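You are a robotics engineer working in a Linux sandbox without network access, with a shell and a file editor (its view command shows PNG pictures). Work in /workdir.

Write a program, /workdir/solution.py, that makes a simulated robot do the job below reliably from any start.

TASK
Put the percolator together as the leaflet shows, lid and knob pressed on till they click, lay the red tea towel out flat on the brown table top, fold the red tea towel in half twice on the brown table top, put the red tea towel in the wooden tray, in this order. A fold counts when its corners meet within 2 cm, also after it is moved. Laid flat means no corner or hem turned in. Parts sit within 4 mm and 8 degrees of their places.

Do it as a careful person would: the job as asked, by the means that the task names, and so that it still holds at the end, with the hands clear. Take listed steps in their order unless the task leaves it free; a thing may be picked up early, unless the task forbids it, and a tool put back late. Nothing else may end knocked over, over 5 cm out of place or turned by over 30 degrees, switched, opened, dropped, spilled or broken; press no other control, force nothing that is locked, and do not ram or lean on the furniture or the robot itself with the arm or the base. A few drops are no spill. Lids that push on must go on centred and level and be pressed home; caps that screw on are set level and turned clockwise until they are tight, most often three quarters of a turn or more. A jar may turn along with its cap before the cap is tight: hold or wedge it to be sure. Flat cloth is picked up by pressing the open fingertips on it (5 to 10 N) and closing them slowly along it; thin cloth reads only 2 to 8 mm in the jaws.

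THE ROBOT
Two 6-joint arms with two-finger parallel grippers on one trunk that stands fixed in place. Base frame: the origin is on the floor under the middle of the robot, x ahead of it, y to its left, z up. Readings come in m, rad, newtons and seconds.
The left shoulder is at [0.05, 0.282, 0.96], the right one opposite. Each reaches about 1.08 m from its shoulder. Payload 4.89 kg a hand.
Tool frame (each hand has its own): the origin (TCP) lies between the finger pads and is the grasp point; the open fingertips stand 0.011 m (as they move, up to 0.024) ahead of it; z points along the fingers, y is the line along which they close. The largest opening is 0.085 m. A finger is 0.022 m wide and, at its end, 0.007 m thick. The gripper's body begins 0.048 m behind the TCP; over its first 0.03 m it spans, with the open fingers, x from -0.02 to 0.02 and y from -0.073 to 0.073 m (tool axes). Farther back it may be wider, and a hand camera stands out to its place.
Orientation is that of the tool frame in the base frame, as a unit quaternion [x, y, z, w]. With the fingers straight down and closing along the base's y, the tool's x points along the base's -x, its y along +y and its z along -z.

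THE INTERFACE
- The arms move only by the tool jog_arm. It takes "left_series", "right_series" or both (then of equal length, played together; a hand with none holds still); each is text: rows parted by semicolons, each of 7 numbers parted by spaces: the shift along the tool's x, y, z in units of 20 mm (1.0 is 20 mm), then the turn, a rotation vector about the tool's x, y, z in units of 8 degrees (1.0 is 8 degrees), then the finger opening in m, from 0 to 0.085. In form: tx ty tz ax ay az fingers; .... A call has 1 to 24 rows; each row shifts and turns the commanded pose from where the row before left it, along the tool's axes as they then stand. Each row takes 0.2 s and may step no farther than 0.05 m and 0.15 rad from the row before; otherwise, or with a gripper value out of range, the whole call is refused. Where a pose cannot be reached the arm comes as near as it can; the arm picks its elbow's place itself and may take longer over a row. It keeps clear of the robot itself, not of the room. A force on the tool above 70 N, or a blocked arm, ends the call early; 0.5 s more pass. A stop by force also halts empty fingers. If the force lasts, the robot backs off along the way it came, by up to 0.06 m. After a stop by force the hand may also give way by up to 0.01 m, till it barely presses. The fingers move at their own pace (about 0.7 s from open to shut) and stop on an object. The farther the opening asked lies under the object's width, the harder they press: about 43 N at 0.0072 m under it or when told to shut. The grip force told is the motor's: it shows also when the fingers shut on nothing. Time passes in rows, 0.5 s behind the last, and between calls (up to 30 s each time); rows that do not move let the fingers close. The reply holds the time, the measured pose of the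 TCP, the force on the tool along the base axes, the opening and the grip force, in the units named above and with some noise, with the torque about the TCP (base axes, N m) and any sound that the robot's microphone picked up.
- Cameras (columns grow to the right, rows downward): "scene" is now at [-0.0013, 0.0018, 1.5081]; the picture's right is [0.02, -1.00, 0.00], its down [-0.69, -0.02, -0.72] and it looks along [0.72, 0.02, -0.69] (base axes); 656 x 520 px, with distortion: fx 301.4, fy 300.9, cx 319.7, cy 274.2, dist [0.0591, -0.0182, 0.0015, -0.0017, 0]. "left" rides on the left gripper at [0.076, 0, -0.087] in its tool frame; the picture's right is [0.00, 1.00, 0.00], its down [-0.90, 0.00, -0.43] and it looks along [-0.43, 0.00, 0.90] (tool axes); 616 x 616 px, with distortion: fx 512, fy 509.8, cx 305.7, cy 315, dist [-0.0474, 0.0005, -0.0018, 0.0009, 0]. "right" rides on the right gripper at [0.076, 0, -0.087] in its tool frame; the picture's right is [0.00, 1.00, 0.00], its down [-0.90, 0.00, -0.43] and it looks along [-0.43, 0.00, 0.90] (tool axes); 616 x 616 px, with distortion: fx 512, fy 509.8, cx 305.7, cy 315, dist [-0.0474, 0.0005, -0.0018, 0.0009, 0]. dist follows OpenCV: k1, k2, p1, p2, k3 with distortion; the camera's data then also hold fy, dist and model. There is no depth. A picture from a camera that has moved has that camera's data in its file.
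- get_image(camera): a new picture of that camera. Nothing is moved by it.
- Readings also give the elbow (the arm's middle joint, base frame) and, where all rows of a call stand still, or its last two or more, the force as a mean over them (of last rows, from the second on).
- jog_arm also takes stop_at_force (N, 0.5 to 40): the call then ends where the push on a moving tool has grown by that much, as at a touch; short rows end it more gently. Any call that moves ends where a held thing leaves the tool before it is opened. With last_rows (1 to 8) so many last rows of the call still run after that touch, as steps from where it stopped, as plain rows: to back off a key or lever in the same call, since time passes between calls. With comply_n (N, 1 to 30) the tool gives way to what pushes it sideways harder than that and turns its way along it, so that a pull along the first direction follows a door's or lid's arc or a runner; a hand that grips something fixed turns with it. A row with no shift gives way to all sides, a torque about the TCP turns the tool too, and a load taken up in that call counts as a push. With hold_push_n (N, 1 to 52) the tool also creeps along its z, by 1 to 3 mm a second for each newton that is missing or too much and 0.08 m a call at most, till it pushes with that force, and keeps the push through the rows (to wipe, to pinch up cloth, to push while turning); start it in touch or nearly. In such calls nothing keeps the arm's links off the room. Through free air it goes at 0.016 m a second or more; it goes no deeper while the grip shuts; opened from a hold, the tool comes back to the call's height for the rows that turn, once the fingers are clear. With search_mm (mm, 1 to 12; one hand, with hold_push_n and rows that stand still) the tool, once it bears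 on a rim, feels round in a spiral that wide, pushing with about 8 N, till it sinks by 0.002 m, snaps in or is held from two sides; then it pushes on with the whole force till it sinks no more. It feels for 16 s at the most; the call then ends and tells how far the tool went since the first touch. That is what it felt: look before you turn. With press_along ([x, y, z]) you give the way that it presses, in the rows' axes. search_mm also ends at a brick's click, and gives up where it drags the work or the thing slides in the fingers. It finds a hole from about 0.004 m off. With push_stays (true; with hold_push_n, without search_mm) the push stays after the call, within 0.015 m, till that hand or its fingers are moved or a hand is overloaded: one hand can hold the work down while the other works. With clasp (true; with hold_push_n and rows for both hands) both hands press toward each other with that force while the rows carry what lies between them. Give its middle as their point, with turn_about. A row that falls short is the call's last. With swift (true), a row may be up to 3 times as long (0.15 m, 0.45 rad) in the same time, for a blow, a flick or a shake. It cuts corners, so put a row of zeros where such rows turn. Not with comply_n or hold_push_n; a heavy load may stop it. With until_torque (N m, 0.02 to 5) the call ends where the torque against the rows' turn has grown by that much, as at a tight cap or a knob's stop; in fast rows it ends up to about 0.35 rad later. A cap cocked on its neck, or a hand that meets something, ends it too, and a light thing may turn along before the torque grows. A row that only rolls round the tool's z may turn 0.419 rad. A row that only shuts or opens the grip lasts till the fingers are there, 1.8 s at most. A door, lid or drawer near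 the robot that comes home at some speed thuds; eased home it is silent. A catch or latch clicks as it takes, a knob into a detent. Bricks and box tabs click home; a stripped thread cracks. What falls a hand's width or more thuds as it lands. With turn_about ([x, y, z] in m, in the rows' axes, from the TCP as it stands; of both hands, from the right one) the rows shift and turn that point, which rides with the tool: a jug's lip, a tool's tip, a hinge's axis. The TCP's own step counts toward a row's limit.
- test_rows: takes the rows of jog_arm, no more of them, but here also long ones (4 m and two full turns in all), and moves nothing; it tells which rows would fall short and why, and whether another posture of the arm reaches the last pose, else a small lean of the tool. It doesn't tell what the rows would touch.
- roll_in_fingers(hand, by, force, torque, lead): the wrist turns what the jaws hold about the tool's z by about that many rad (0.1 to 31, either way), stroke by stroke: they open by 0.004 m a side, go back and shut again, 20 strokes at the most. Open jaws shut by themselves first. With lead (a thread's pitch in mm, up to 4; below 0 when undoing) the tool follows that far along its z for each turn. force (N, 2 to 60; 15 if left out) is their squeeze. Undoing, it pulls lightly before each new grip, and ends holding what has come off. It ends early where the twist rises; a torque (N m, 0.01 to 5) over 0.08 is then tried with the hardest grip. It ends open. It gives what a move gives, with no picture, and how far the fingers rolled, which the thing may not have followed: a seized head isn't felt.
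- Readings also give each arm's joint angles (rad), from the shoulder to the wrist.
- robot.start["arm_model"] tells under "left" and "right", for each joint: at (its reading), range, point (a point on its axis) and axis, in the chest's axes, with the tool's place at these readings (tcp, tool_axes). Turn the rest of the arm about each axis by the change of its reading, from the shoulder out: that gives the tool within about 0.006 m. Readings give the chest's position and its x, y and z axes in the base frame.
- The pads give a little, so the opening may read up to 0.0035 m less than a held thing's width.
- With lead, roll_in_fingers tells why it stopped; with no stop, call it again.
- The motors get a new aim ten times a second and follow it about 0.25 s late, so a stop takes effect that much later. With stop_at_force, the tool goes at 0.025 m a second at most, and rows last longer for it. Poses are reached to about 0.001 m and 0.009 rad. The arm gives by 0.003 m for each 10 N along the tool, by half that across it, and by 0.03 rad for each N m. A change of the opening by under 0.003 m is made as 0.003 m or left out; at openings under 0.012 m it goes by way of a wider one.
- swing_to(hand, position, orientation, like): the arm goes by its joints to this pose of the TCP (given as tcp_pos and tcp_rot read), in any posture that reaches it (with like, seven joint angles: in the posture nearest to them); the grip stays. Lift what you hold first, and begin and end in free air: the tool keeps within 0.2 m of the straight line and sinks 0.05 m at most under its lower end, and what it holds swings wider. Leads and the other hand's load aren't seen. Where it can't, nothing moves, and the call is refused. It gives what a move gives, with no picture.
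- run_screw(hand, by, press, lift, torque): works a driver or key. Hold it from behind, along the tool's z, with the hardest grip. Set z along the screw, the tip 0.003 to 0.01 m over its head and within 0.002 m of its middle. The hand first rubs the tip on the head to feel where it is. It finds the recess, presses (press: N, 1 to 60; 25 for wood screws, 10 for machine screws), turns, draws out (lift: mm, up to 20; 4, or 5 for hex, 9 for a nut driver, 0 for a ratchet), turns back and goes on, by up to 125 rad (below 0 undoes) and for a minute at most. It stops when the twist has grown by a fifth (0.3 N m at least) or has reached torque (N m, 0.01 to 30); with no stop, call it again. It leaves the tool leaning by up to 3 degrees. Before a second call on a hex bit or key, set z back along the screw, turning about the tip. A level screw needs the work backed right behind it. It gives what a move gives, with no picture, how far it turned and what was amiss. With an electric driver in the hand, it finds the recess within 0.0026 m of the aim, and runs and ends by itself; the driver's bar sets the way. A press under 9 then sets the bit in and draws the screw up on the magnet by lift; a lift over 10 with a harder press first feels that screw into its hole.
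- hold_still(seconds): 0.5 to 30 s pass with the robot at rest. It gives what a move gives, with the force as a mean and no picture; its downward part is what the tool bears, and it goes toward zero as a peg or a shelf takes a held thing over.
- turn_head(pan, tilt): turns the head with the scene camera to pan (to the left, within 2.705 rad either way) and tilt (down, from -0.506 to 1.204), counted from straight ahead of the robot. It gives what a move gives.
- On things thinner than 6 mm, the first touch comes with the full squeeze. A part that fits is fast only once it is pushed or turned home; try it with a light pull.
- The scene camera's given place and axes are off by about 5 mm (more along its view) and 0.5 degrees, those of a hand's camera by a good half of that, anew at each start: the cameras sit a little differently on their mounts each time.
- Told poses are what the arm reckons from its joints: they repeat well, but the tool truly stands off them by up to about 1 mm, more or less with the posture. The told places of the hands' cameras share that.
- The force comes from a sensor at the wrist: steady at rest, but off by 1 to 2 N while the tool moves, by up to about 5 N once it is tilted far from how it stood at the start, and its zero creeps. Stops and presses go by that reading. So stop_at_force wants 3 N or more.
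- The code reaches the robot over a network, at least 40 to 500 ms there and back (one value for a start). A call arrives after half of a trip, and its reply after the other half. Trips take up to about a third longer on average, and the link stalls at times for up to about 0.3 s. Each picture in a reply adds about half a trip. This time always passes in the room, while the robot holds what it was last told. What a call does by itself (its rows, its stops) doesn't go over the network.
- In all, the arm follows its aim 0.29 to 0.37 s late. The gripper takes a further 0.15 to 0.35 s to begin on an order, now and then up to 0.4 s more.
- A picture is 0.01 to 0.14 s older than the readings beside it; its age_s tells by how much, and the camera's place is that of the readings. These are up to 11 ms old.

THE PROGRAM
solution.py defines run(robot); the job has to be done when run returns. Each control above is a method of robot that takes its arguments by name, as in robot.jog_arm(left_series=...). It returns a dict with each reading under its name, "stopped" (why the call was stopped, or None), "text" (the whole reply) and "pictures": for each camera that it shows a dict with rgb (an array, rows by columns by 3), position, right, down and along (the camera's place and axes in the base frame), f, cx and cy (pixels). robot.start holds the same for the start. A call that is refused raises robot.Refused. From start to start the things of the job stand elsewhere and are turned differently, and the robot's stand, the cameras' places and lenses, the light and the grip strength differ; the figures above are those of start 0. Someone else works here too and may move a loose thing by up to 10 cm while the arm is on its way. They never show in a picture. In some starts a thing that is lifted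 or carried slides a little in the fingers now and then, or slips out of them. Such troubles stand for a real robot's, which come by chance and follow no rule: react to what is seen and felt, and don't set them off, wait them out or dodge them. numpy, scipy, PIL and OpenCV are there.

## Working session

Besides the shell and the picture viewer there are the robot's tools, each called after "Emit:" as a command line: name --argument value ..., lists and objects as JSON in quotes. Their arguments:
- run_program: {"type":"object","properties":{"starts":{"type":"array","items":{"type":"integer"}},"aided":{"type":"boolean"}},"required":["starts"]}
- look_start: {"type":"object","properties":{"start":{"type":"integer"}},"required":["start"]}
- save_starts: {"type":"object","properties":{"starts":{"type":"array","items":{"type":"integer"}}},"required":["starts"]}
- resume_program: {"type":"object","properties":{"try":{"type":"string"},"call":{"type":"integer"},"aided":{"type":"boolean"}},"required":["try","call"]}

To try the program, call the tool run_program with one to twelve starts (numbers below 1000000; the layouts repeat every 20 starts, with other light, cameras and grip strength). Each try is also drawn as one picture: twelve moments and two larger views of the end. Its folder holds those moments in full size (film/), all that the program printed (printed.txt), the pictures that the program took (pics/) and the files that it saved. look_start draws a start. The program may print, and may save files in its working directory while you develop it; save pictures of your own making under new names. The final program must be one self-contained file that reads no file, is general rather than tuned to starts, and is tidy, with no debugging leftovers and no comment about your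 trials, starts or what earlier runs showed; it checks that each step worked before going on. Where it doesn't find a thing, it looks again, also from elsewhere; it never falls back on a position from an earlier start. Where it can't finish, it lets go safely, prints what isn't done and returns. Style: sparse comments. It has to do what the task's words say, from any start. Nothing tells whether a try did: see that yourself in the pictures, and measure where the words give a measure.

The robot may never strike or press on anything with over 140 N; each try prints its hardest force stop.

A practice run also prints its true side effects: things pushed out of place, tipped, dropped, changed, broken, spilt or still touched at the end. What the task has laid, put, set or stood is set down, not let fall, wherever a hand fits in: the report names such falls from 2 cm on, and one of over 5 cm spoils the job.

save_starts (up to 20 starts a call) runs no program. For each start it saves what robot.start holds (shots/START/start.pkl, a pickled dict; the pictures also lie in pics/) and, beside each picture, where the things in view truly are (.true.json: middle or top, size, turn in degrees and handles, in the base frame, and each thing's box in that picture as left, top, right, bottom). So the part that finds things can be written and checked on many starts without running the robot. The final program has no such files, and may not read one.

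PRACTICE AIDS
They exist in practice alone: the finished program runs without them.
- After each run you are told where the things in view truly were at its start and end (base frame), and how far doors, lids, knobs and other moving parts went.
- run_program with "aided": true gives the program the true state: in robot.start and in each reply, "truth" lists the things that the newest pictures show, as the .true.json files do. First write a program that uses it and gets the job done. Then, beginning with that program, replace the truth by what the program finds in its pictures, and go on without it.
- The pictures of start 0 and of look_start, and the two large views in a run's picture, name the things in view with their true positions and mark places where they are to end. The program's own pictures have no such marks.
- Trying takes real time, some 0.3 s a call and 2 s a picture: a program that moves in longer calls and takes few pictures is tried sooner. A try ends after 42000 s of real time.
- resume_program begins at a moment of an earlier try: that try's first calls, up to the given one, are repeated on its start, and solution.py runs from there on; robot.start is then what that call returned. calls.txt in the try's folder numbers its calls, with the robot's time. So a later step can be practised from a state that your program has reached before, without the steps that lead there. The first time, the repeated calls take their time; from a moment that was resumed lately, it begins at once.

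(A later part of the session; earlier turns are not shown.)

```bash
cd /workdir && cat src/e_pot.py
```

```text
# Putting the percolator together

# grip: the width held; opening: the jaws before and after; tips: the fingertips' height over the part's foot;
# entry, seat: the height of its foot over the table where it meets its place and where it is home
Job = namedtuple("Job", "shape grip opening tips entry seat clicks")
JOBS = [Job(STEM, 0.008, 0.03, 0.092, 0.012, 0.004, False), Job(BASKET, 0.014, 0.026, 0.0292, 0.120, 0.065, False),
        Job(DISC, 0.016, 0.034, 0.005, 0.120, 0.103, False), Job(LID, 0.018, 0.038, 0.0195, 0.125, 0.1186, True),
        Job(KNOB, 0.03, 0.048, 0.010, 0.1476, 0.137, True)]
LID_SEAT = JOBS[3].seat
LEAFLET_X = 1.06
# For the parts that can tip over: the tilt at which they lie, and their grips as (height on the axis, width, roll of the hand)
TIPPED = {STEM.name: (100, [(0.083, 0.008, 0), (0.035, 0.008, 0)]), BASKET.name: (90, [(0.021, 0.058, 0), (0.019, 0.038, 90)]),
          KNOB.name: (90, [(0.016, 0.03, 0), (0.013, 0.026, 90)])}


def hand_balls(width):
    """The hand as balls (x, y, z, radius) in the tool frame."""
    y, tip = width / 2, tip_ahead(width)
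    half = [(x, y + 0.004, z, 0.006) for x in (-0.006, 0.006) for z in (tip - 0.006, tip - 0.018)]
    half += [(0, y + 0.006, tip - 0.035, 0.014), (0, y + 0.018, tip - 0.052, 0.018), (0, 0.053, -0.065, 0.02), (0, 0.02, -0.068, 0.022)]
    middle = [(0, 0, -0.11, 0.045), (0, 0, -0.16, 0.045), (0.045, 0, -0.1, 0.02), (0.08, 0.012, -0.095, 0.022), (0.08, -0.012, -0.095, 0.022)]
    return np.array(half + [(x, -y, z, r) for x, y, z, r in half] + middle)


def clearance(pos, R, width, posts):
    """The least gap between the hand and upright posts (x, y, radius, height)."""
    balls, posts = hand_balls(width), np.array(posts)
    centres = (pos + balls[:, :3] @ R.T)[:, None]
    beside, above = norm(centres[..., :2] - posts[:, :2]) - posts[:, 2], centres[..., 2] - TABLE - posts[:, 3]
    return (np.hypot(np.maximum(beside, 0), np.maximum(above, 0)) - balls[:, 3:]).min()


def spout_heading(view, foot):
    red, yellow, light = chroma(view.rgb)
    dark = ((light < np.median(light) - 0.3) & (np.abs(red) < 0.2) & (np.abs(yellow) < 0.2)).astype(np.float32)
    body = view.without(pot_hull(foot))
    angles = np.arange(0, 360, 2)
    score = 0
    for image, outline in ((painted(view, "blue"), [(0.062, 0.078), (0.068, 0.088), (0.074, 0.1), (0.078, 0.11)]),
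                           (dark, [(-0.058, 0.11), (-0.07, 0.11), (-0.078, 0.1), (-0.078, 0.08), (-0.078, 0.06), (-0.068, 0.04)])):
        uv = view.project(np.stack([foot + np.c_[r * toward(angles), np.full(len(angles), h)] for r, h in outline], 1))
        score = score + ((sample(image, uv) - 0.3) * body.sees(uv)).mean(1)
    return angles[ndi.gaussian_filter1d(score, 2, mode="wrap").argmax()]


def right_edge(view):
    """Where the table ends on the right: the wood's grain runs along y, so the first sharp change along y is its edge."""
    ys = np.arange(-0.36, -0.66, -0.002)
    uv = view.project(np.stack([*np.meshgrid(np.arange(0.66, 0.92, 0.004), ys), np.full((len(ys), 65), TABLE)], -1))
    tone, seen = sample(view.tone, uv), view.sees(uv)
    both = seen[3:] & seen[:-3]
    share = (both & (norm(tone[3:] - tone[:-3]) > 0.5)).sum(1) / np.maximum(both.sum(1), 15)
    ends = np.flatnonzero((share > 0.7) | (both.sum(1) < 15))
    return ys[ends[0] if len(ends) else -1]


class Assembly:
    def __init__(self, rig):
        self.rig, self.hand = rig, rig.right
        self.places, self.spout, self.stem_off, self.done = {}, 0.0, np.zeros(3), []
        self.taken_at, self.fallen = None, None

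    def pot_posts(self):
        pot = self.places[POT.name][:2]
        return [(*pot, 0.05, 0.135), (*pot, 0.016, 0.165 if KNOB in self.done else 0.135)] + [
            (*(pot + r * toward(self.spout)), 0.014, 0.122) for r in (-0.078, -0.06, 0.06, 0.078)]

    def posts(self, without):
        return self.pot_posts() + [(*self.places[s.name][:2], s.radius, s.top) for s in PARTS if s is not without and s not in self.done]

    def travel(self, pos, R, width=None, height=0.2):
        hand = self.hand
        z = max(TABLE + height, min(hand.pos[2], pos[2]))
        hand.move((np.r_[hand.pos[:2], max(z, hand.pos[2])],), (np.r_[pos[:2], max(z, pos[2])], R, width), (pos,))

    def locate(self, view, shape, span=None):
        """Finds a thing on the table, anywhere or within span of its last place, and notes where it stands."""
        xs, ys = ((0.62, 1.05), (-0.6, 0.3)) if span is None else self.places[shape.name][:2, None] + [-span, span]
        lidded = shape is POT and LID in self.done
        found = find_on_table(view, LID if lidded else shape, xs, ys, LID_SEAT * lidded)
        log("locate", shape.name, span, found.foot, round(found.share, 2))
        if found.share < (0.64 if span is None else 0.58):
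            return None
        self.places[shape.name] = at(found.foot)
        if shape is POT and span is None:
            self.spout = spout_heading(view, at(found.foot))
        return found.foot - UP * LID_SEAT * lidded

    def look_past_pot(self):
        return self.hand.look().without(pot_hull(self.places[POT.name]))

    def lookouts(self, shape):
        """Views of the table from one place after another, first of where this thing was."""
        spots = [(0.7, -0.3, 0), (0.83, -0.3, 10), (0.82, -0.05, 10), (0.7, -0.04, 0), (0.7, 0.14, 0), (0.7, -0.46, 0),
                 (0.84, -0.46, 10), (0.76, -0.18, 5)]
        if shape.name in self.places:
            x, y = self.places[shape.name][:2]
            spots.insert(0, (np.clip(x - 0.03, 0.68, 0.84), y, 3))
        for x, y, lean in spots:
            self.travel(at((x, y), 0.31), tool(0, lean), OPEN if self.hand.asked > 0 else None)
            yield self.hand.look() if shape is POT else self.look_past_pot()

    def survey(self, missing):
        """Looks over the table for these things; gives those that it doesn't find."""
        for view in self.lookouts(missing[0]):
            missing = [shape for shape in missing if self.locate(view, shape) is None]
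            if not missing:
                break
        return missing

    def find(self, *wanted):
        missing = self.survey(wanted)
        if missing:
            raise Trouble("the %s was not found standing on the table" % missing[0].name)

    def examine(self, shape, foot, axis, heights):
        """Looks from two sides at a part that seems to lie about there, and notes how it lies; False if it isn't there."""
        hand, views, middle = self.hand, [], foot + axis * shape.top / 2
        in_pot = norm(foot[:2] - self.places[POT.name][:2]) < 0.01
        for side in (-1, 1):
            self.travel(*hand.leaning(middle + [-0.06, 0.055 * side, 0.19], tool()), OPEN)
            views.append(hand.look() if in_pot else self.look_past_pot())
        for look in [STEM_TOP] if in_pot and shape is STEM else looks_of(shape):
            found = find_fallen(views, look, *(foot[:2, None] + [-0.042, 0.042]), heights)
            log("examine", shape.name, found.foot, found.axis, round(np.degrees(np.arccos(found.axis[2]))), round(found.share, 2), TRUTH(shape))
            if found.share > (0.7 if look is BASKET else 0.56):
                break
        else:
            return False
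        if shape.name in MOUTHS:
            if found.axis[2] < 0.7 and not in_pot:
                ahead = unit(found.axis[:2] * np.sign(found.axis[:2] @ toward(hand.bearing(middle))))
                self.travel(*hand.leaning(at(middle[:2] - 0.11 * ahead, 0.2), tool(heading(ahead), 12)))
                views.append(self.look_past_pot())
            found = right_way_round(views[-1], shape, found)
        self.places[shape.name] = at(found.foot)
        self.fallen = found if in_pot or found.foot[2] > TABLE + 0.004 or found.axis[2] < 0.99 else None
        return True

    def trace(self, shape):
        """Looks over the table for a part that the fingers have missed or lost; True if it is there."""
        for view in self.lookouts(shape):
            guesses = [find_on_table(view, shape, (FRONT, LEAFLET_X), (-0.6, 0.3))] + [
                find_fallen([view], look, (FRONT, LEAFLET_X - 0.06), (-0.55, 0.12), (0, 0.004), self.posts(shape)) for look in looks_of(shape)]
            foot, axis, share = max(guesses, key=lambda guess: guess.share)
            log("fallen?", foot, axis, round(share, 2))
            if share > 0.55 and self.examine(shape, foot, axis, (0, 0.02)):
                return True
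        return False

    def lies_askew(self, job, felt_home):
        """Whether a part that isn't on the table lies in the pot, but not in its place."""
        shape, pot = job.shape, self.places[POT.name]
        self.travel(at(pot, 0.21), tool(self.hand.bearing(pot), 10), job.opening)
        if self.seated(job):
            return False
        if self.examine(shape, at(pot, job.seat), UP, (job.seat - 0.002, 0.01 if shape is STEM else 0.15)):
            return self.fallen.axis[2] < 0.99 or norm(self.fallen.foot - at(pot, job.seat)) > 0.006
        if not felt_home:
            raise Trouble("the %s was not found" % shape.name)
        return False

    def held_at(self, job, foot, R, axis=UP):
        return foot + axis * (job.tips + tip_drop(tipped_to(axis).T @ R, job.grip))

    def plan(self, job, foot, axis):
        """The tool's axes for taking the part and for setting it in the pot."""
        hand, pot = self.hand, self.places[POT.name]
        options = []
        for lean in (10, 18, 26, 34):
            for swing in (0, 20, -20, 40, -40, 60, -60, 80, -80, 100, -100):
                R = tipped_to(axis) @ tool(hand.bearing(foot) + swing, lean)
                grasp = self.held_at(job, foot, R, axis)
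                gap = min(clearance(grasp + axis * h, R, job.opening, self.posts(job.shape)) for h in (0, 0.03, 0.06))
                if gap > -0.01:
                    options.append((lean / 10 + abs(swing) / 50 + 400 * max(0, 0.015 - gap), lean, grasp, R))
        for _, lean, grasp, R in sorted(options, key=lambda o: o[0]):
            over = tool(hand.bearing(pot), lean)
            if hand.reaches((grasp, R), (grasp + UP * 0.17, R), (self.held_at(job, pot + UP * (max(job.entry, 0.125) + 0.05), over), over)):
                return R, over
        raise Trouble("the %s is out of reach" % job.shape.name)

    def take(self, job):
        """Grips the part; gives the axes to carry it with and its pose in the tool, or None."""
        hand, shape = self.hand, job.shape
        fallen, self.fallen = self.fallen, None
        foot, axis = fallen[:2] if fallen else (self.places[shape.name], UP)
        R, over = self.plan(job, foot, axis)
        self.travel(foot + axis * (shape.top + 0.045), R, job.opening)
        foot = foot if fallen else self.locate(hand.look(), shape, 0.02)
        if foot is None:
            return None
        grasp = self.held_at(job, foot, R, axis)
        hand.settle(self.held_at(job._replace(tips=shape.top + 0.004, grip=job.opening), foot, R, axis), R)
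        hand.feel(grasp)
        log("down", (hand.pos - grasp) * 1000, hand.force)
        if norm(hand.pos - grasp) < 0.003 and abs(hand.grip(0) - job.grip) < 0.005:
            self.taken_at = grasp, R
            return over, Pose(hand.R.T @ (foot - hand.pos), hand.R.T @ axis, 1.0)
        hand.grip(job.opening)
        return None

    def has_room(self, shape, pos, R, width):
        """Whether the hand can come to this pose from above and along its fingers, beside this part."""
        posts = self.posts(shape) + [(FRONT + 50, 0, 50, -0.008), (LEAFLET_X + 50, 0, 50, 0.3)]
        way = [(pos - back * R[:, 2], R) for back in (0, 0.02, 0.045)] + [(pos + UP * 0.05, R), (at(pos - 0.06 * R[:, 2], 0.25), R)]
        return all(clearance(*pose, width, posts) > 0.003 for pose in way) and self.hand.reaches(*way)

    def free_places(self, shape, tilt, yaws):
        """The feet and axes with which the part can rest near the table's edge at this tilt, the best first."""
        posts, found = np.array(self.posts(shape)), []
        for spot, yaw in product(grid((FRONT + 0.07, FRONT + 0.22), (-0.42, -0.12), (TABLE, TABLE), 0.03), yaws):
            foot, axes = spot + UP * shape.radius * toward(tilt)[1], turn(UP, yaw) @ turn(Y, tilt)
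            line = np.linspace(foot, foot + shape.top * axes[:, 2], 5)[:, :2]
            room = min((norm(line[:, None] - posts[:, :2]) - posts[:, 2]).min(), 0.09)
            if room > 0.045 and line[-1, 0] > FRONT + 0.03 and -0.45 < line[-1, 1] < -0.1:
                found.append((line[-2, 0] - 4 * room, foot, axes))
        return [place[1:] for place in sorted(found, key=lambda place: place[0])[:40]]

    def grips_on(self, shape, fallen, grip, lean):
        """The poses in which the hand can take the fallen part at this lean to its axis, each with the part's axes."""
        height, width, roll = grip
        for flip, spin in product((0, 180), sorted(range(-168, 181, 12), key=abs)):
            own = turn(UP, heading(fallen.axis)) @ turn(Y, np.degrees(np.arccos(fallen.axis[2]))) @ turn(UP, spin)
            R = own @ tool(0, lean, roll + flip)
            grasp = fallen.foot + height * fallen.axis - R[:, 2] * (tip_ahead(width) - 0.008)
            lift = max(0, TABLE + 0.001 + tip_drop(R, width + 0.006) - grasp[2])
            if abs(R[2, 1]) < 0.42 and lift < 0.01 and self.has_room(shape, grasp + UP * lift, R, width + 0.02):
                yield grasp + UP * lift, R, own

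    def plan_righting(self, shape, fallen):
        """A grip on the fallen part and the pose that stands it on a free place, or else lays it there."""
        tilt, grips = TIPPED[shape.name]
        standing, lying = self.free_places(shape, 0, (0, 30, -30)), self.free_places(shape, tilt, (180, 135, -135, 90, -90))
        ways = [(standing, grips[0], lean) for lean in (66, 55, 78)]
        ways += [(lying, grip, lean) for grip in grips for lean in ([90] if grip[2] else (100, 85, 115, 70, 130, 145, 155))]
        for places, grip, lean in ways:
            for grasp, R, own in islice(self.grips_on(shape, fallen, grip, lean), 3):
                for foot, axes in places:
                    down, final = foot + axes @ own.T @ (grasp - fallen.foot), axes @ own.T @ R
                    if down[2] - tip_drop(final, grip[1]) > TABLE and self.has_room(shape, down, final, grip[1] + 0.02):
                        return grip[1], (grasp, R), (down, final), foot
        raise Trouble("the fallen %s is out of reach" % shape.name)

    def swing(self, pos, R, width=None):
        """Travels to a steeply leaning pose; the arm may fall short on the way, so the hand waits above till it is there."""
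        hand = self.hand
        hand.move((at(hand.pos, max(hand.pos[2] - TABLE, 0.24)),))
        if not any(hand.move((at(pos, 0.24), R, width)) for _ in range(3)):
            raise Trouble("the arm does not come round")
        hand.move((pos, R))

    def turn_up(self, shape):
        """Takes a part that has tipped over a step toward standing."""
        hand, fallen, self.fallen = self.hand, self.fallen, None
        width, (grasp, R), (down, final), foot = self.plan_righting(shape, fallen)
        log("right", grasp, hand.angles(grasp, R), down, hand.angles(down, final), foot, final @ R.T @ fallen.axis)
        self.rig.left.move((at((0.55, 0.5), 0.38),))
        self.swing(grasp - 0.045 * R[:, 2], R, width + 0.02)
        hand.settle(grasp - 0.03 * R[:, 2], R)
        hand.feel(grasp)
        log("down", (hand.pos - grasp) * 1000, hand.force)
        if abs(hand.grip(0) - width) < 0.005:
            SHOT("across", [hand])
            self.swing(down + UP * 0.014, final)
            if abs(hand.width - width) < 0.005:
                self.places[shape.name] = at(foot)
                SHOT("upright", [hand])
                hand.feel(down - UP * 0.008, 0.008)
                log("stood", (hand.pos - down) * 1000, hand.force, TRUTH(shape))
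        hand.grip(width + 0.02)
        hand.shift(-0.045 * hand.R[:, 2], speed=0.08)

    def in_hand(self, view, shape, held):
        """The part's pose in the tool as the picture shows it, for it may have slid."""
        plain = shape._replace(rings=[(r, h, 0, whole) for r, h, _, whole in shape.rings])
        best = held._replace(share=0.5)
        for slant in (0, 5, -5, 11, -11):
            T = turn(Y, slant)
            feet = view.tool_pos + (T @ held.foot + grid((-0.006, 0.006), (0, 0), (-0.003, 0.009), 0.001)) @ view.tool_R.T
            found = best_fit(view, plain, feet, 0.002, axis=view.tool_R @ T @ held.axis, shift=0.002, lift=0.002, tilt=0.04)
            if found.share > best.share:
                best = Pose(view.tool_R.T @ (found.foot - view.tool_pos), view.tool_R.T @ found.axis, found.share)
            if best.share > 0.62:
                break
        log("held", (best.foot - held.foot) * 1000, np.degrees(best.axis - held.axis), round(best.share, 2))
        return best

    def press(self, push):
        hand = self.hand
        self.rig.play({hand: [(hand.pos, hand.R, 0)] * 5}, hold_push_n=push, press_along=list(-hand.R[2]))
        log("press", push, hand.pos, hand.force, hand.width)

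    def insert(self, job, R, held):
        """Brings the held part to its seat; False if it left the fingers on the way."""
        hand, shape = self.hand, job.shape
        for nudge in (0 * X, 0 * X, X, -X, Y, -Y):
            for _ in range(3):
                over = self.places[POT.name] + UP * (max(job.entry, 0.125) + 0.045) - R @ held.foot
                self.travel(over, R, height=over[2] - TABLE)
                if abs(hand.width - job.grip) > 0.005:
                    return False
                view = hand.look()
                held = self.in_hand(view, shape, held)
                view.hide(edges_of(shape, view.tool_pos + view.tool_R @ held.foot, view.tool_R @ held.axis, view.pos)[0], 3)
                pot = self.locate(view, POT, 0.012)
                if pot is not None:
                    break
                self.find(POT)
            else:
                raise Trouble("the pot was not found")
            upright = Rot.align_vectors([UP], [R @ held.axis])[0].as_matrix() @ R
            base = pot + 0.002 * nudge + self.stem_off * (shape in (BASKET, DISC)) - upright @ held.foot
            hand.settle(base + UP * (job.entry + 0.005), upright)
            rest, snaps = hand.force[2], self.rig.snaps
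            if hand.feel(base + UP * max(job.entry - 0.006, job.seat - 0.004), 0.01) and job.entry - job.seat > 0.003:
                hand.feel(base + UP * (job.seat - 0.005), 0.02)
            log("in", (hand.pos - base) * 1000, hand.force)
            if abs(hand.width - job.grip) > 0.005:
                return False
            if job.clicks:
                self.press(20)
            if self.rig.snaps > snaps or hand.pos[2] - base[2] < job.seat + (0.004 if job.clicks else 0.008):
                for push in (35, 46) * job.clicks:
                    if self.rig.snaps == snaps:
                        self.press(push)
                hand.bear(rest + 1)
                hand.grip(job.grip + 0.008)
                hand.move((at(hand.pos, max(0.125, job.seat + shape.top) + 0.06),))
                if job.clicks and self.rig.snaps == snaps:
                    self.push_home(job)
                return True
            hand.bear(rest)
        raise Trouble("the %s would not go into its place" % shape.name)

    def push_home(self, job):
        """Presses on the part's top with the shut fingers."""
        hand, pot = self.hand, self.places[POT.name]
        R = tool(hand.bearing(pot), 10)
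        top = at(pot, job.seat + job.shape.top + tip_drop(R, 0)) - R[:, 2] * [1, 1, 0] * tip_ahead(0)
        hand.move((top + UP * 0.015, R, 0))
        rest = hand.force[2]
        hand.feel(top - UP * 0.005)
        self.press(52)
        hand.bear(rest)
        hand.move((hand.pos + UP * 0.04, None, job.opening))

    def seated(self, job):
        """Looks whether the part sits in its place."""
        view, shape = self.hand.look(), job.shape
        pot = self.places[POT.name]
        if not job.clicks:
            pot = fit_shape(view, POT, pot, lift=0.002).foot
        found = best_fit(view, shape, grid(*(pot[:2, None] + [-0.005, 0.005]), [pot[2] + job.seat] * 2, 0.0007), 0.002, lift=0.001)
        off = (found.foot - pot) * [1, 1, 0]
        log("seated", (found.foot - pot) * 1000, round(found.share, 2), TRUTH(shape))
        if shape in (STEM, BASKET) and found.share > 0.45:
            self.stem_off = off
        return found.share > (0.35 if shape is STEM else 0.5) and norm(off) < 0.005

    def fit(self, job):
        self.fallen = None
        for _ in range(8):
            felt_home = False
            if self.fallen and self.fallen.axis[2] < 0.8 and job.shape.name in TIPPED:
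                self.turn_up(job.shape)
            else:
                taken = self.take(job)
                felt_home = taken and self.insert(job, *taken)
                if felt_home and self.seated(job):
                    return
            self.hand.move((at(self.hand.pos, 0.22), None, job.opening))
            if not self.trace(job.shape) and not self.lies_askew(job, felt_home):
                return self.push_home(job) if job.clicks else None
        raise Trouble("the %s is not in its place" % job.shape.name)

    def put_down(self):
        """Sets a part that is still in the hand back where it was taken."""
        hand = self.hand
        if hand.asked == 0 and hand.width > 0.004:
            if self.taken_at:
                grasp, R = self.taken_at
                self.travel(grasp + UP * 0.03, R, height=0.3)
                hand.feel(grasp - UP * 0.01)
            hand.grip(hand.width + 0.012)
            hand.shift(UP * 0.06, speed=0.08)

    def run(self):
        self.find(POT, *PARTS)
        for job in JOBS:
            log("==", job.shape.name)
            self.fit(job)
            self.done.append(job.shape)
        self.taken_at = None

    def slide(self, goal):
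        """Leads the finished percolator over the table by its knob, with a light pull that also tries the knob and the lid."""
        hand, job = self.hand, JOBS[-1]
        for _ in range(4):
            pot = self.places[POT.name]
            R = next((R for R in (tool(hand.bearing(pot), lean) for lean in (10, 18, 26))
                      if hand.reaches((at(pot, 0.24), R), (at(goal, 0.24), R))), tool(hand.bearing(pot), 34))
            self.travel(at(pot, 0.215), R, job.opening, 0.215)
            pot = self.locate(hand.look(), POT, 0.02)
            if pot is None:
                self.find(POT)
                continue
            grasp = self.held_at(job, pot + UP * job.seat, R)
            hand.settle(grasp + UP * 0.022, R)
            hand.feel(grasp)
            rest = hand.force[2]
            fast = abs(hand.grip(0) - job.grip) < 0.005 and hand.bear(rest - 2.5)
            log("pull", fast, hand.force, (hand.pos - grasp) * 1000)
            if fast:
                hand.shift(at(goal) - at(pot), speed=0.07)
                self.places[POT.name] = at(pot + hand.pos - grasp)
                log("slid", hand.force, (hand.pos - grasp) * 1000)
            else:
                hand.feel(grasp - UP * 0.003)
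            hand.bear(rest + 1)
            hand.grip(job.opening)
            hand.move((at(hand.pos, 0.215),))
            if not fast:
                self.push_home(job)
            elif self.locate(hand.look(), POT, 0.01) is not None and self.seated(job) and norm(self.places[POT.name] - at(goal)) < 0.015:
                return
        raise Trouble("the percolator's lid and knob don't hold")

    def make_room(self):
        """Sets the percolator aside; gives the place where it stood."""
        home = self.places[POT.name]
        self.travel(at((0.74, -0.46), 0.31), tool(), OPEN)
        edge = right_edge(self.hand.look())
        log("edge", edge)
        self.slide((min(home[0], 0.85), min(home[1], max(edge + 0.075, -0.46))))
        return home
```

```bash
cd /workdir && cat src/a_geo.py src/b_eye.py src/c_parts.py
```

```text
"""Puts the percolator together, then spreads the tea towel, folds it twice and lays it in the tray."""
from collections import namedtuple
from contextlib import suppress
from copy import copy
from itertools import islice, product

import cv2
import numpy as np
from scipy import ndimage as ndi
from scipy.spatial.transform import Rotation as Rot

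TABLE, FRONT = 0.74, 0.6
X, Y, UP = np.eye(3)
DOWN = np.diag([-1.0, 1.0, -1.0])
OPEN = 0.085


class Trouble(Exception):
    pass


def norm(v):
    return np.linalg.norm(v, axis=-1)


def unit(v):
    v = np.asarray(v, float)
    return v / (norm(v)[..., None] + 1e-12)


def cross(a, b):
    return a[..., 0] * b[..., 1] - a[..., 1] * b[..., 0]


def left_of(v):
    return np.stack([-v[..., 1], v[..., 0]], -1)


def heading(v):
    return np.degrees(np.arctan2(v[1], v[0]))


def toward(degrees):
    a = np.radians(degrees)
    return np.stack([np.cos(a), np.sin(a)], -1)


def at(xy, height=0.0):
    return np.array([xy[0], xy[1], TABLE + height])


def turn(axis, degrees):
    return Rot.from_rotvec(np.radians(degrees) * unit(axis)).as_matrix()


def tipped_to(axis):
    """The least turn that takes the vertical to this axis."""
    return Rot.align_vectors([axis], [UP])[0].as_matrix()


def tool(yaw=0.0, lean=0.0, roll=0.0):
    """Fingers down, tipped by lean toward the heading yaw, and rolled about their own line."""
    return turn(UP, yaw) @ turn(Y, -lean) @ turn(UP, roll) @ DOWN


def tip_ahead(width):
    return np.sqrt(0.0575 ** 2 - (width / 2 - 0.0055) ** 2) - 0.033


def tip_drop(R, width):
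    """How far the lowest point of the rounded fingertips lies under the TCP."""
    return -R[2, 2] * (tip_ahead(width) - 0.004) + 0.004 + 0.007 * abs(R[2, 0]) + (width / 2 + 0.006) * abs(R[2, 1])


class Chain:
    """An arm's kinematics."""

    def __init__(self, model, chest):
        self.used = [i for i, a in enumerate(model["axis"]) if np.any(a)]
        self.zero, self.range, point, axis = (np.array(model[k], float)[self.used] for k in ("at", "range", "point", "axis"))
        self.point, self.axis = point + chest, unit(axis)
        self.tcp = np.array(model["tcp"]) + chest
        self.axes = Rot.from_matrix(np.array(model["tool_axes"]).T).as_matrix()

    def forward(self, q):
        R, t, points, axes = np.eye(3), np.zeros(3), [], []
        for T, p, a in zip(Rot.from_rotvec(self.axis * (q - self.zero)[:, None]).as_matrix(), self.point, self.axis):
            points.append(R @ p + t)
            axes.append(R @ a)
            t, R = t + R @ (p - T @ p), R @ T
        return R @ self.tcp + t, R @ self.axes, np.array(points), np.array(axes)

    def solve(self, pos, R, q):
        """Joint angles near q for the pose, or None where it is out of reach, close to a singular posture or the wrist meets the table."""
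        for _ in range(25):
            p0, R0, points, axes = self.forward(q)
            miss = np.r_[pos - p0, 0.3 * Rot.from_matrix(R @ R0.T).as_rotvec()]
            J = np.vstack([np.cross(axes, p0 - points).T, 0.3 * axes.T])
            if norm(miss) < 5e-4:
                room = norm(np.maximum([(FRONT - x, z - TABLE) for x, _, z in points[3:5]], 0)).min()
                return q if abs(q[2]) > 0.3 and abs(np.sin(q[4])) > 0.3 and room > 0.095 else None
            step = np.linalg.solve(J.T @ J + 1e-4 * np.eye(len(q)), J.T @ miss)
            q = np.clip(q + step * min(1, 0.4 / np.abs(step).max()), self.range[:, 0] + 0.06, self.range[:, 1] - 0.06)
        return None


# Cameras

MOUNT_AT = np.array([0.0764, 0.0, -0.0868])
MOUNT = turn(Y, -25.48) @ turn(UP, 90)


def sample(image, uv):
    flat = uv.reshape(-1, 2).astype(np.float32)
    grid = np.pad(flat, ((0, -len(flat) % 512), (0, 0))).reshape(-1, 512, 2)
    out = cv2.remap(image, grid, None, cv2.INTER_LINEAR, borderMode=cv2.BORDER_REPLICATE)
    return out.reshape(-1, *image.shape[2:])[:len(flat)].reshape(*uv.shape[:-1], *image.shape[2:])


class View:
    def __init__(self, picture):
        self.rgb = np.ascontiguousarray(picture["rgb"])
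        self.pos = np.array(picture["position"], float)
        self.R = Rot.from_matrix(np.array([picture[k] for k in ("right", "down", "along")], float).T).as_matrix()
        self.K = np.array([[picture["f"], 0, picture["cx"]], [0, picture.get("fy", picture["f"]), picture["cy"]], [0, 0, 1.0]])
        self.dist = np.array(picture.get("dist", np.zeros(5)), float)
        self.tone = cv2.GaussianBlur(np.sqrt(self.rgb.astype(np.float32) + 4), (0, 0), 0.8)
        self.mask = np.pad(np.full(np.subtract(self.rgb.shape[:2], 6), 255, np.uint8), 3)

    def project(self, points):
        c = (np.asarray(points, float) - self.pos) @ self.R
        x, y = (np.clip(c[..., i] / np.maximum(c[..., 2], 1e-3), -1.7, 1.7) for i in (0, 1))
        k1, k2, p1, p2, k3 = self.dist
        r = x * x + y * y
        near = np.minimum(r, 2.5)
        gain = 1 + near * (k1 + near * (k2 + near * k3))
        u, v = x * gain + 2 * p1 * x * y + p2 * (r + 2 * x * x), y * gain + p1 * (r + 2 * y * y) + 2 * p2 * x * y
        return np.stack([self.K[0, 0] * u + self.K[0, 2], self.K[1, 1] * v + self.K[1, 2]], -1)

    def sees(self, uv):
        return sample(self.mask, uv) > 200

    def hide(self, points, margin=0):
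        hull = cv2.convexHull(self.project(points).round().astype(np.int32))
        cv2.fillConvexPoly(self.mask, hull, 0)
        if margin:
            cv2.polylines(self.mask, [hull], True, 0, 2 * margin)

    def without(self, points):
        view = copy(self)
        view.mask = self.mask.copy()
        view.hide(points, 2)
        return view

    def normals(self, points, tangents):
        uv = self.project(points)
        return uv, -left_of(unit(self.project(points + 1e-4 * tangents) - uv))

    def steps(self, uv, normals, polarity, span=0.7):
        d = sample(self.tone, uv + normals * span) - sample(self.tone, uv - normals * span)
        return np.where(polarity == 0, np.sqrt((d * d).mean(-1)), np.maximum(0, polarity * d.mean(-1)))


def fit_edges(view, model, guess, spread, reaches=(5, 3, 1.5, 1.5)):
    """Moves a model's edges (points, tangents, polarities) onto the picture's; gives its parameters and the share found."""
    x, spread, share = np.array(guess, float), np.array(spread, float), 0.0
    for reach in reaches:
        points, tangents, polarity = model(x)
        uv, n = view.normals(points, tangents)
        off = np.arange(-reach - 0.5, reach + 0.51, 0.5)
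        s = view.steps(uv[:, None] + off[:, None] * n[:, None], n[:, None], polarity[:, None])
        peak = (s[:, 1:-1] >= s[:, :-2]) & (s[:, 1:-1] > s[:, 2:])
        i, k = np.arange(len(s)), (peak * s[:, 1:-1] * np.exp(-0.5 * (off[1:-1] / reach) ** 2)).argmax(1) + 1
        before, top, after = s[i, k - 1], s[i, k], s[i, k + 1]
        seen = view.sees(uv)
        good = seen & peak[i, k - 1] & (top > 0.2)
        if good.sum() < 8:
            return x, 0.0
        aim = uv + (off[k] + 0.25 * good * (before - after) / np.minimum(before - 2 * top + after, -1e-6))[:, None] * n

        def miss(y):
            return ((view.project(model(y)[0]) - aim) * n).sum(1)

        J = np.stack([(miss(x + e * 1e-3) - miss(x)) * 1e3 for e in np.diag(spread)], 1)
        for _ in range(6):
            r = miss(x)
            w = good * np.minimum(top, 0.8) / (1 + (r / (0.35 * reach)) ** 2) ** 2
            x = x - spread * np.linalg.solve(J.T @ (J * w[:, None]) + np.eye(len(x)), J.T @ (w * r) + (x - guess) / spread)
        share = (good & (np.abs(miss(x)) < 1.0)).sum() / max(seen.sum(), 0.4 * len(seen))
    return x, share


def pad_edges():
    """The edges of the open finger pads, in the tool frame."""
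    face, joint, back, near, far, tip, heel, nose = 0.0425, 0.04397, 0.04909, 0.011, -0.01086, 0.01093, -0.0265, 0.00913
    lines = [((near, joint, -0.0245), (near, joint, 0.004), -1, 16), ((near, back, 0.004), (near, back, -0.0245), 0, 16),
             ((far, face, -0.0245), (far, face, 0.004), 1, 16), ((-0.005, face, tip), (0.005, face, tip), 1, 8),
             ((near, 0.048, heel), (near, 0.045, heel), -1, 8), ((0.01, 0.0435, nose), (0.01, 0.048, nose), 0, 8)]
    rows = [(*(p * [1, side, 1]), *(unit(np.subtract(b, a)) * [1, side, 1]), polarity * side)
            for side in (1, -1) for a, b, polarity, count in lines for p in np.linspace(a, b, count)]
    return np.array(rows)[:, :3], np.array(rows)[:, 3:6], np.array(rows)[:, 6]


def camera_seat(picture):
    """Where the hand's camera truly sits on the tool, from where it sees the open pads; None if they don't show well."""
    view = View(picture)
    view.pos, view.R = MOUNT_AT, MOUNT
    points, tangents, polarity = pad_edges()
    grid = np.arange(-0.0108, 0.011, 0.0006)
    shifts = np.stack(np.meshgrid(grid, grid, grid[::2]), -1).reshape(-1, 3)
    _, n = view.normals(points, tangents)
    score = np.minimum(view.steps(view.project(points[::3] + shifts[:, None]), n[::3], polarity[::3], 2.0), 1.2).mean(1)
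    x, share = fit_edges(view, lambda y: (Rot.from_rotvec(y[3:]).apply(points) + y[:3], tangents, polarity),
                         np.r_[shifts[score.argmax()], 0, -0.0032, 0], [0.01] * 3 + [0.005] * 3)
    back = turn(Y, -0.18) @ Rot.from_rotvec(-x[3:]).as_matrix()
    return (back @ (MOUNT_AT - x[:3]), back @ MOUNT) if share > 0.75 else None


def box(xs, ys, zs):
    return np.array([(x, y, z) for x in xs for y in ys for z in zs])


def hand_view(picture, seat, width):
    view = View(picture)
    view.tool_R = view.R @ MOUNT.T
    view.tool_pos = view.pos - view.tool_R @ MOUNT_AT
    view.pos, view.R = view.tool_pos + view.tool_R @ seat[0], view.tool_R @ seat[1]
    y, tip = width / 2, tip_ahead(width)
    pad = box((-0.011, 0.011), (y, y + 0.0066), (tip - 0.002, tip - 0.038))
    link = np.vstack([box((-0.007, 0.007), (y + 0.006, y + 0.013), [tip - 0.007]),
                      box((-0.013, 0.013), (y + 0.002, y + 0.016), (tip - 0.036, tip - 0.07))])
    knuckle = np.vstack([box((-0.014, 0.014), (y + 0.01, y + 0.033), [tip - 0.045]), box((-0.014, 0.014), (y + 0.01, 0.07), [-0.058])])
    for side in (1, -1):
        for piece in (pad, link, knuckle):
            view.hide(view.tool_pos + (piece * [1, side, 1]) @ view.tool_R.T, 4)
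    return view


def chroma(rgb, blur=1.0):
    x = np.log(cv2.GaussianBlur(rgb.astype(np.float32), (0, 0), blur) + 4)
    return x[..., 0] - x[..., 1], x[..., 1] - x[..., 2], x.mean(2)


# The percolator's parts as the cameras see them

# rings: (radius, height, polarity, whole); walls: (radius, height) at both ends; paint: (radius, height) of a plain ring;
# steepest: the tilt up to which these edges show
Shape = namedtuple("Shape", "name colour radius top rings walls paint steepest", defaults=[0.6])
POT = Shape("pot", "blue", 0.05, 0.125, [(0.043, 0.125, 0, True), (0.0398, 0.125, -1, True), (0.05, 0.0, 0, False)],
            [(0.0497, 0.005, 0.0433, 0.12)], (0.036, 0.118))
STEM = Shape("pump stem", "grey", 0.025, 0.116, [(0.025, 0.0035, 1, True), (0.01, 0.061, 0, True), (0.0038, 0.1152, 0, True)],
             [(0.004, 0.072, 0.004, 0.112)], (0.017, 0.004))
BASKET = Shape("basket", "grey", 0.029, 0.038, [(0.029, 0.038, 1, True), (0.0263, 0.038, -1, True), (0.007, 0.037, 1, True),
                                                (0.0044, 0.037, -1, True), (0.029, 0.0, 0, False)], [], (0.02, 0.03))
DISC = Shape("spreader disc", "grey", 0.03, 0.014, [(0.0297, 0.0033, 1, True), (0.008, 0.014, 0, True), (0.0044, 0.014, -1, True)],
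             [], (0.026, 0.003))
LID = Shape("lid", "blue", 0.045, 0.029, [(0.0445, 0.0094, 0, True), (0.009, 0.029, 0, True)], [], (0.033, 0.013))
KNOB = Shape("knob", "green", 0.015, 0.026, [(0.015, 0.023, 1, True), (0.015, 0.0, 0, False)], [(0.015, 0.003, 0.015, 0.02)],
             (0.008, 0.024))
FALLEN_STEM = STEM._replace(rings=[(0.025, 0.0, 0, False), (0.025, 0.0037, 0, False), (0.025, 0.0018, 0, True), (0.01, 0.06, 0, True)],
                            walls=[(0.004, h, 0.004, h + 0.02) for h in (0.014, 0.035, 0.072, 0.094)],
                            paint=(0, (0.06, 0.015, 0.11, 0.04, 0.085, 0.003)), steepest=1.85)
STEM_TOP = STEM._replace(rings=STEM.rings[1:], walls=FALLEN_STEM.walls[2:], paint=(0, np.linspace(0.075, 0.112, 6)))
PARTS = [STEM, BASKET, DISC, LID, KNOB]
# For the barrel-shaped parts: the radius of the mouth, and whether it is at the top
MOUTHS = {BASKET.name: (0.0263, True), KNOB.name: (0.0104, False)}
Pose = namedtuple("Pose", "foot axis share")


def looks_of(shape):
    """The shapes by which a part is known however it lies."""
    r, top = shape.radius, shape.top
    barrel = shape._replace(rings=[(r, top, 0, True), (r, 0, 0, False)], walls=[(r, 0.003, r, top - 0.003)],
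                            paint=(0.4 * top, top / 2), steepest=1.6)
    return {STEM.name: [FALLEN_STEM], BASKET.name: [BASKET, barrel], KNOB.name: [barrel]}.get(shape.name, [shape])


def pot_hull(foot):
    return np.array([foot + [*(r * toward(a)), h] for a in range(0, 360, 15) for r, h in ((0.05, 0), (0.044, 0.127), (0.01, 0.148))])


def edges_of(shape, foot, axis, eye, density=1.0):
    """The edges of a round thing that show from the eye; foot and axis may be arrays."""
    foot, axis = np.asarray(foot, float)[..., None, :], axis[..., None, :]
    above = ((eye - foot) * axis).sum(-1)
    u = unit(eye - foot - above[..., None] * axis)
    v = np.cross(axis, u)
    points, tangents, polarity = [], [], []
    for radius, height, sign, whole in shape.rings:
        count = int(density * (12 + 1100 * radius))
        a = (np.linspace(0, 2 * np.pi, count, endpoint=False) if whole else np.linspace(-1.1, 1.1, count // 2))[:, None]
        points.append(foot + height * axis + radius * (np.cos(a) * u + np.sin(a) * v))
        tangents.append(np.cos(a) * v - np.sin(a) * u)
        polarity += [sign] * len(a)
    for r0, h0, r1, h1 in shape.walls:
        t = np.linspace(0, 1, int(8 * density))[:, None]
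        radius, height = r0 + (r1 - r0) * t, h0 + (h1 - h0) * t
        slant = np.clip((r0 + (r1 - r0) / (h1 - h0) * (above - h0)) / ((eye - foot) * u).sum(-1), -0.9, 0.9)[..., None]
        for side in (1, -1):
            points.append(foot + height * axis + radius * (slant * u + side * np.sqrt(1 - slant ** 2) * v))
            tangents.append(np.broadcast_to(axis, points[-1].shape))
            polarity += [0] * len(t)
    return np.concatenate(points, -2), np.concatenate(tangents, -2), np.array(polarity)


def fit_shape(view, shape, foot, axis=UP, shift=0.004, lift=0.0006, tilt=1e-4):
    top, axes = foot + shape.top * axis, tipped_to(axis)

    def pose(x):
        leaning = axes @ Rot.from_rotvec([x[3], x[4], 0]).apply(UP)
        return top + x[:3] - shape.top * leaning, leaning

    x, share = fit_edges(view, lambda y: edges_of(shape, *pose(y), view.pos), np.zeros(5), [shift, shift, lift, tilt, tilt])
    return Pose(*pose(x), share)


def edge_scores(view, shape, feet, axis=UP, span=1.5):
    points, tangents, polarity = edges_of(shape, feet, axis, view.pos, 0.5)
    uv, n = view.normals(points, tangents)
    seen = view.sees(uv)
    return (np.minimum(view.steps(uv, n, polarity, span), 1.0) * seen).sum(-1) / np.maximum(seen.sum(-1), 0.6 * seen.shape[-1])


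def painted(view, colour):
    red, yellow, _ = chroma(view.rgb, 1.5)
    if colour == "blue":
        return (red + yellow < -0.25).astype(np.float32)
    pale = (np.abs(yellow) < 0.22) & (red > -0.3)
    return (pale & (red < (0.04 if colour == "green" else 0.22))).astype(np.float32)


def best_fit(view, shape, feet, gap, tries=3, span=1.5, axis=UP, **freedom):
    """Fits the shape from the most promising of these places."""
    best = Pose(np.zeros(3), UP, 0.0)
    scores = edge_scores(view, shape, feet, axis, span) if len(feet) else np.zeros(1)
    for _ in range(tries):
        if scores.max() < 0.2:
            break
        foot = feet[scores.argmax()]
        best = max(best, fit_shape(view, shape, foot, axis, **freedom), key=lambda p: p.share)
        scores = scores * (norm(feet - foot) > gap)
    return best


def grid(xs, ys, zs, step):
    return np.stack(np.meshgrid(*(np.arange(lo, hi + 1e-6, step) for lo, hi in (xs, ys, zs))), -1).reshape(-1, 3)


def find_on_table(view, shape, xs, ys, height=0.0):
    step = np.clip(0.006 * (view.pos[2] - TABLE - height - shape.top), 0.001, 0.0025)
    feet = grid(xs, ys, [TABLE + height] * 2, step)
    uv = view.project(feet[:, None] + np.c_[shape.paint[0] * toward(np.arange(0, 360, 45)), np.full(8, shape.paint[1])])
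    seen = view.sees(uv)
    feet = feet[(sample(painted(view, shape.colour), uv) * seen).sum(1) > np.maximum(0.7 * seen.sum(1), 2.5)]
    return best_fit(view, shape, feet, 0.005, 5)


def find_fallen(views, shape, xs, ys, heights, posts=()):
    """Finds a part that leans, with its lowest point between these heights and its foot on no post, by sifting ever closer guesses."""
    def poses(guesses):
        tilt = norm(guesses[..., 3:])[..., None]
        axis = np.concatenate([unit(guesses[..., 3:]) * np.sin(tilt), np.cos(tilt)], -1)
        return guesses[..., :3] + UP * shape.radius * np.sin(tilt), axis

    def scores(guesses, span):
        return sum(edge_scores(view, shape, *poses(guesses), span) for view in views)

    random, steepest = np.random.default_rng(0), shape.steepest
    lo, hi = np.array([xs, ys, np.add(heights, TABLE), (-steepest, steepest), (-steepest, steepest)]).T
    guesses = random.uniform(lo, hi, (2000000, 5))
    guesses = guesses[norm(guesses[:, 3:]) < steepest]
    paint = cv2.dilate(painted(views[0], shape.colour), None, iterations=2) * views[0].mask
    for angle, height in np.broadcast(range(0, 360, 60), shape.paint[1]):
        foot, axis = poses(guesses)
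        if len(guesses):
            guesses = guesses[sample(paint, views[0].project(foot + height * axis + [*(shape.paint[0] * toward(angle)), 0])) > 0]
    for x, y, radius, _ in posts:
        guesses = guesses[norm(guesses[:, :2] - (x, y)) > radius]
    if not len(guesses):
        return Pose(np.zeros(3), UP, 0.0)
    guesses = guesses[np.argsort(-scores(guesses[:10000], 4))[:256]]
    for span in (4, 4, 3, 2.5, 2, 1.5, 1, 1, 1):
        noise = random.normal(size=(len(guesses), 60, 5)) * random.uniform(size=(60, 1)) * [1, 1, 1, *[1 / max(shape.top, 0.03)] * 2]
        trials = np.clip(guesses[:, None] + 0.0007 * span * noise, lo, hi)
        score = scores(trials, span)
        guesses = trials[np.arange(len(trials)), score.argmax(1)][np.argsort(-score.max(1))[:len(trials) // 2 + 1]]
    foot, axis = poses(guesses[0])
    return Pose(foot, axis, np.mean([fit_shape(view, shape, foot, axis, 0.0006).share for view in views]))


def other_end(shape, pose):
    return Pose(pose.foot + shape.top * pose.axis, -pose.axis, pose.share)


def right_way_round(view, shape, pose):
    """The pose of a barrel-shaped part, by whether its mouth shows at the end that faces the camera."""
    if (view.pos - pose.foot) @ pose.axis < 0:
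        pose = other_end(shape, pose)
    radius, on_top = MOUTHS[shape.name]
    feet = pose.foot + grid((-0.004, 0.004), (-0.004, 0.004), (-0.004, 0.004), 0.001)
    mouth = best_fit(view, shape._replace(rings=[(radius, shape.top, -1, True)], walls=[]), feet, 0.002, axis=pose.axis, shift=0.001, tilt=0.08)
    log("mouth", round(mouth.share, 2))
    return pose if (mouth.share > 0.52) == on_top else other_end(shape, pose)
```

```bash
cd /workdir && cat src/d_rig.py src/z_run.py dev/dbg.py dev/r2.py
```

```text
# Moving the robot

def axes_of(angles):
    return Rot.from_rotvec(angles[:3], degrees=True).as_matrix() @ tool(angles[3])


class Rig:
    def __init__(self, robot):
        self.robot, self.reply, self.snaps = robot, robot.start, 0
        self.left, self.right = Hand(self, "left"), Hand(self, "right")

    def play(self, paths, **options):
        """Sends rows of (place, axes, opening) for one hand or both; True if nothing stopped them."""
        last = {hand: (hand.pos, hand.R) for hand in paths}
        count = len(next(iter(paths.values())))
        size = int(np.ceil(count / np.ceil(count / 24)))
        for first in range(0, count, size):
            series = {}
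            for hand, path in paths.items():
                rows = []
                for pos, R, hand.asked in path[first:first + size]:
                    pos0, R0 = last[hand]
                    spin = Rot.from_matrix(R0.T @ R).as_rotvec(degrees=True)
                    rows.append(" ".join("%.5f" % v for v in (*(R0.T @ (pos - pos0) / 0.02), *(spin / 8), hand.asked)))
                    last[hand] = pos, R
                series[hand.name + "_series"] = "; ".join(rows)
            self.reply = self.robot.jog_arm(**series, **options)
            self.snaps += "snap" in self.reply["text"]
            if self.reply["stopped"] or "out of reach" in self.reply["text"]:
                return False
        return True

    def glide(self, routes, speed=0.22, ease=0.4, **options):
        """Leads the hands together through their waypoints (place, axes, opening); what is None or left out stays."""
        knots = {}
        for hand, route in routes.items():
            knots[hand] = [(hand.pos, hand.R, hand.asked)]
            for stop in route:
                knots[hand].append(tuple(old if new is None else new for old, new in zip(knots[hand][-1], (*stop, None, None))))
        poses = {hand: np.array([np.r_[pos, hand.angles(pos, R)] for pos, R, _ in k]) for hand, k in knots.items()}
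        steps = np.diff(list(poses.values()), axis=1)
        legs = np.maximum(norm(steps[..., :3]) / speed, (norm(steps[..., 3:6]) + np.abs(steps[..., 6])) / 40).max(0) + 1e-3
        count = int(np.ceil((legs.sum() + ease) / 0.2))
        pace = np.minimum(1, np.minimum(np.arange(count) + 0.5, count - 0.5 - np.arange(count)) * 0.2 / max(ease, 1e-3))
        pace = pace if pace.sum() * 0.2 >= legs.sum() else np.ones(count)
        along = np.interp(np.cumsum(pace) / pace.sum() * legs.sum(), np.r_[0, np.cumsum(legs)], np.arange(len(legs) + 1))
        paths = {hand: [] for hand in routes}
        for hand, k in poses.items():
            for s in along:
                i = min(int(s), len(legs) - 1)
                x = k[i] + (k[i + 1] - k[i]) * (s - i)
                paths[hand].append((x[:3], axes_of(x[3:]), knots[hand][i + 1][2]))
        return self.play(paths, **options)

    def wait(self, seconds=0.5):
        self.reply = self.robot.hold_still(seconds=seconds)

    def scene(self):
        return View(self.robot.get_image(camera="scene")["pictures"]["scene"])


class Hand:
    def __init__(self, rig, name):
        self.rig, self.name, self.asked = rig, name, OPEN
        self.side = 1 if name == "left" else -1
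        self.chain = Chain(rig.reply["arm_model"][name], np.array(rig.reply["chest position"]))
        self.seat = camera_seat(rig.reply["pictures"][name])

    def reading(self, key):
        return np.array(self.rig.reply[self.name + "_" + key], float)

    pos = property(lambda self: self.reading("tcp_pos"))
    R = property(lambda self: Rot.from_quat(self.reading("tcp_rot")).as_matrix())
    width = property(lambda self: float(self.reading("width")))
    force = property(lambda self: self.reading("contact_force"))

    def look(self):
        picture = self.rig.robot.get_image(camera=self.name)["pictures"][self.name]
        if self.seat is None and self.width > OPEN - 0.001:
            self.seat = camera_seat(picture)
        return hand_view(picture, self.seat or (MOUNT_AT, MOUNT), self.width)

    def bearing(self, xy):
        return heading(np.asarray(xy[:2]) - self.chain.point[0, :2])

    def angles(self, pos, R):
        """The axes as a tilt (rotation vector) after a yaw, in degrees; the yaw is counted the way the wrist gets there."""
        tilt = Rot.align_vectors([R[:, 2]], [-UP])[0]
        middle = self.bearing(pos) + 10 * self.side
        return np.r_[tilt.as_rotvec(degrees=True), middle + (heading(tilt.inv().apply(-R[:, 0])) - middle + 180) % 360 - 180]

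    def reaches(self, *poses):
        q = self.reading("joint angles")[self.chain.used]
        for pos, R in poses:
            roll = self.side * (self.angles(pos, R)[3] - self.bearing(pos)) - 10
            q = self.chain.solve(pos, R, np.r_[q[:5], np.radians(roll)])
            if q is None or abs(roll) > 168:
                return False
        return True

    def leaning(self, pos, R):
        """The pose, with the fingers tipped away from the shoulder as far as the reach asks."""
        axis = np.r_[-left_of(toward(self.bearing(pos))), 0]
        tipped = [turn(axis, lean) @ R for lean in range(0, 50, 8)]
        return pos, next((T for T in tipped if self.reaches((pos, T))), tipped[-1])

    def move(self, *route, **options):
        return self.rig.glide({self: route}, **options)

    def shift(self, by, **options):
        return self.move((self.pos + by,), **options)

    def settle(self, pos, R):
        self.move((pos, R), speed=0.12)
        if norm(self.pos - pos) > 0.0012:
            self.move((pos, R), speed=0.12, ease=0.2)

    def feel(self, pos, speed=0.025, force=4):
        """Goes straight toward pos; True if it got there without a touch."""
        return self.move((pos,), speed=speed, ease=0, stop_at_force=force)

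    def bear(self, force):
        """Rises or sinks a little, till the wrist reads this upward force; True if it does."""
        for _ in range(3):
            extra = self.force[2] - force
            if abs(extra) < 1.2:
                break
            self.shift(UP * 0.00055 * extra, speed=0.03, ease=0.2)
        return abs(self.force[2] - force) < 1.5

    def grip(self, width):
        self.rig.play({self: [(self.pos, self.R, width)]})
        return self.width


def run(robot):
    rig = Rig(robot)
    worker = percolator = Assembly(rig)
    undone = ["the percolator is put together", "the towel lies folded in the tray", "the percolator is back in its place"]
    try:
        percolator.run()
        home = percolator.make_room()
        log("STATE", percolator.places[POT.name].tolist(), percolator.spout)
        undone.pop(0)
        worker = Towel(rig, percolator.pot_posts())
        worker.run()
        undone.pop(0)
        worker.fly({})
        worker = percolator
        percolator.slide(home)
        print("Done.")
    except (Trouble, Again, robot.Refused) as why:
        print("Stopped: %s. Not done: %s." % (why, "; ".join(undone)))
        with suppress(Trouble, Again, robot.Refused):
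            worker.put_down()
    with suppress(robot.Refused):
        rig.glide({hand: [hand.leaning(at(hand.pos, max(hand.pos[2] - TABLE, 0.3)), hand.R)] for hand in (rig.left, rig.right)})


np.set_printoptions(precision=4, suppress=True, linewidth=200)
_log = open('log.txt', 'w')
_state = {}
def log(*a): print('%5.1f' % _state.get('time', 0), *a, file=_log, flush=True)
_N={'pot':'percolator pot','pump stem':'pump stem','basket':'grounds basket','spreader disc':'spreader disc','lid':'percolator lid','knob':'lid knob'}
def TRUTH(s):
    t=_state.get('truth',{}).get(_N.get(getattr(s,'name',None),s))
    return t and {k:t[k] for k in(('own_corners','lies_open','top_z') if 'own_corners' in t else ('centre','tilt','foot_top_z')) if k in t}
CAP=9e9
class Cap(Exception): pass
class Spy:
    def __init__(s, robot): s._r=robot; s.start=robot.start; s.Refused=robot.Refused; s.n=0
    def __getattr__(s, k):
        f=getattr(s._r,k)
        def g(**kw):
            if _state.get('time',0)>CAP: raise Cap()
            r=f(**kw); s.n+=1
            if 'time' in r: _state['time']=r['time']
            for t in r.get('truth') or []: _state.setdefault('truth',{})[t['name']]=t
            if k=='get_image': log('  pic',s.n,kw['camera'])
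            else:
                ex=[l[:160] for l in r['text'].split('\n') if l and not l.startswith(('stops so far','left_','right_','time','chest','head','left joints','right joints'))]
                if ex: log('  !!',s.n,ex)
            return r
        return g
def SHOT(what, hands):
    for h in hands: h.look()
    log(what, [(h.pos, round(h.width * 1000, 1), h.force.round(0)) for h in hands], TRUTH("red tea towel"), MEET())
def SCENE(what, hands):
    hands=list(hands); hands[0].rig.scene()
    log(what, [(h.pos, round(h.width * 1000, 1)) for h in hands], TRUTH("red tea towel"), MEET())
def MEET():
    t=TRUTH("red tea towel")
    if not t: return ''
    k=np.array(t['own_corners']); d=norm(k[:,None]-k)[np.triu_indices(4,1)]
    return 'MEET %s'%np.sort(d*1000).round().astype(int) if d.min()<0.04 else ''
def SPANS(sight):
    near, far = midline(sight.mask); line = unit(far - near); side = left_of(line); mid = (near + far) / 2
    w = [2 * span_at(sight.mask, p, line, a)[1] for p, a in ((near, 0.025), (mid, 0), (far, -0.025))]
    d = [2 * span_at(sight.mask, mid, side, a)[1] for a in (w[1] / 2 - 0.028, 0, 0.028 - w[1] / 2)]
    return 'W', np.round(np.array(w) * 1000), 'D', np.round(np.array(d) * 1000)
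_run=run
def run(robot):
    try: _run(Spy(robot))
    except Cap: print('CAP')
```

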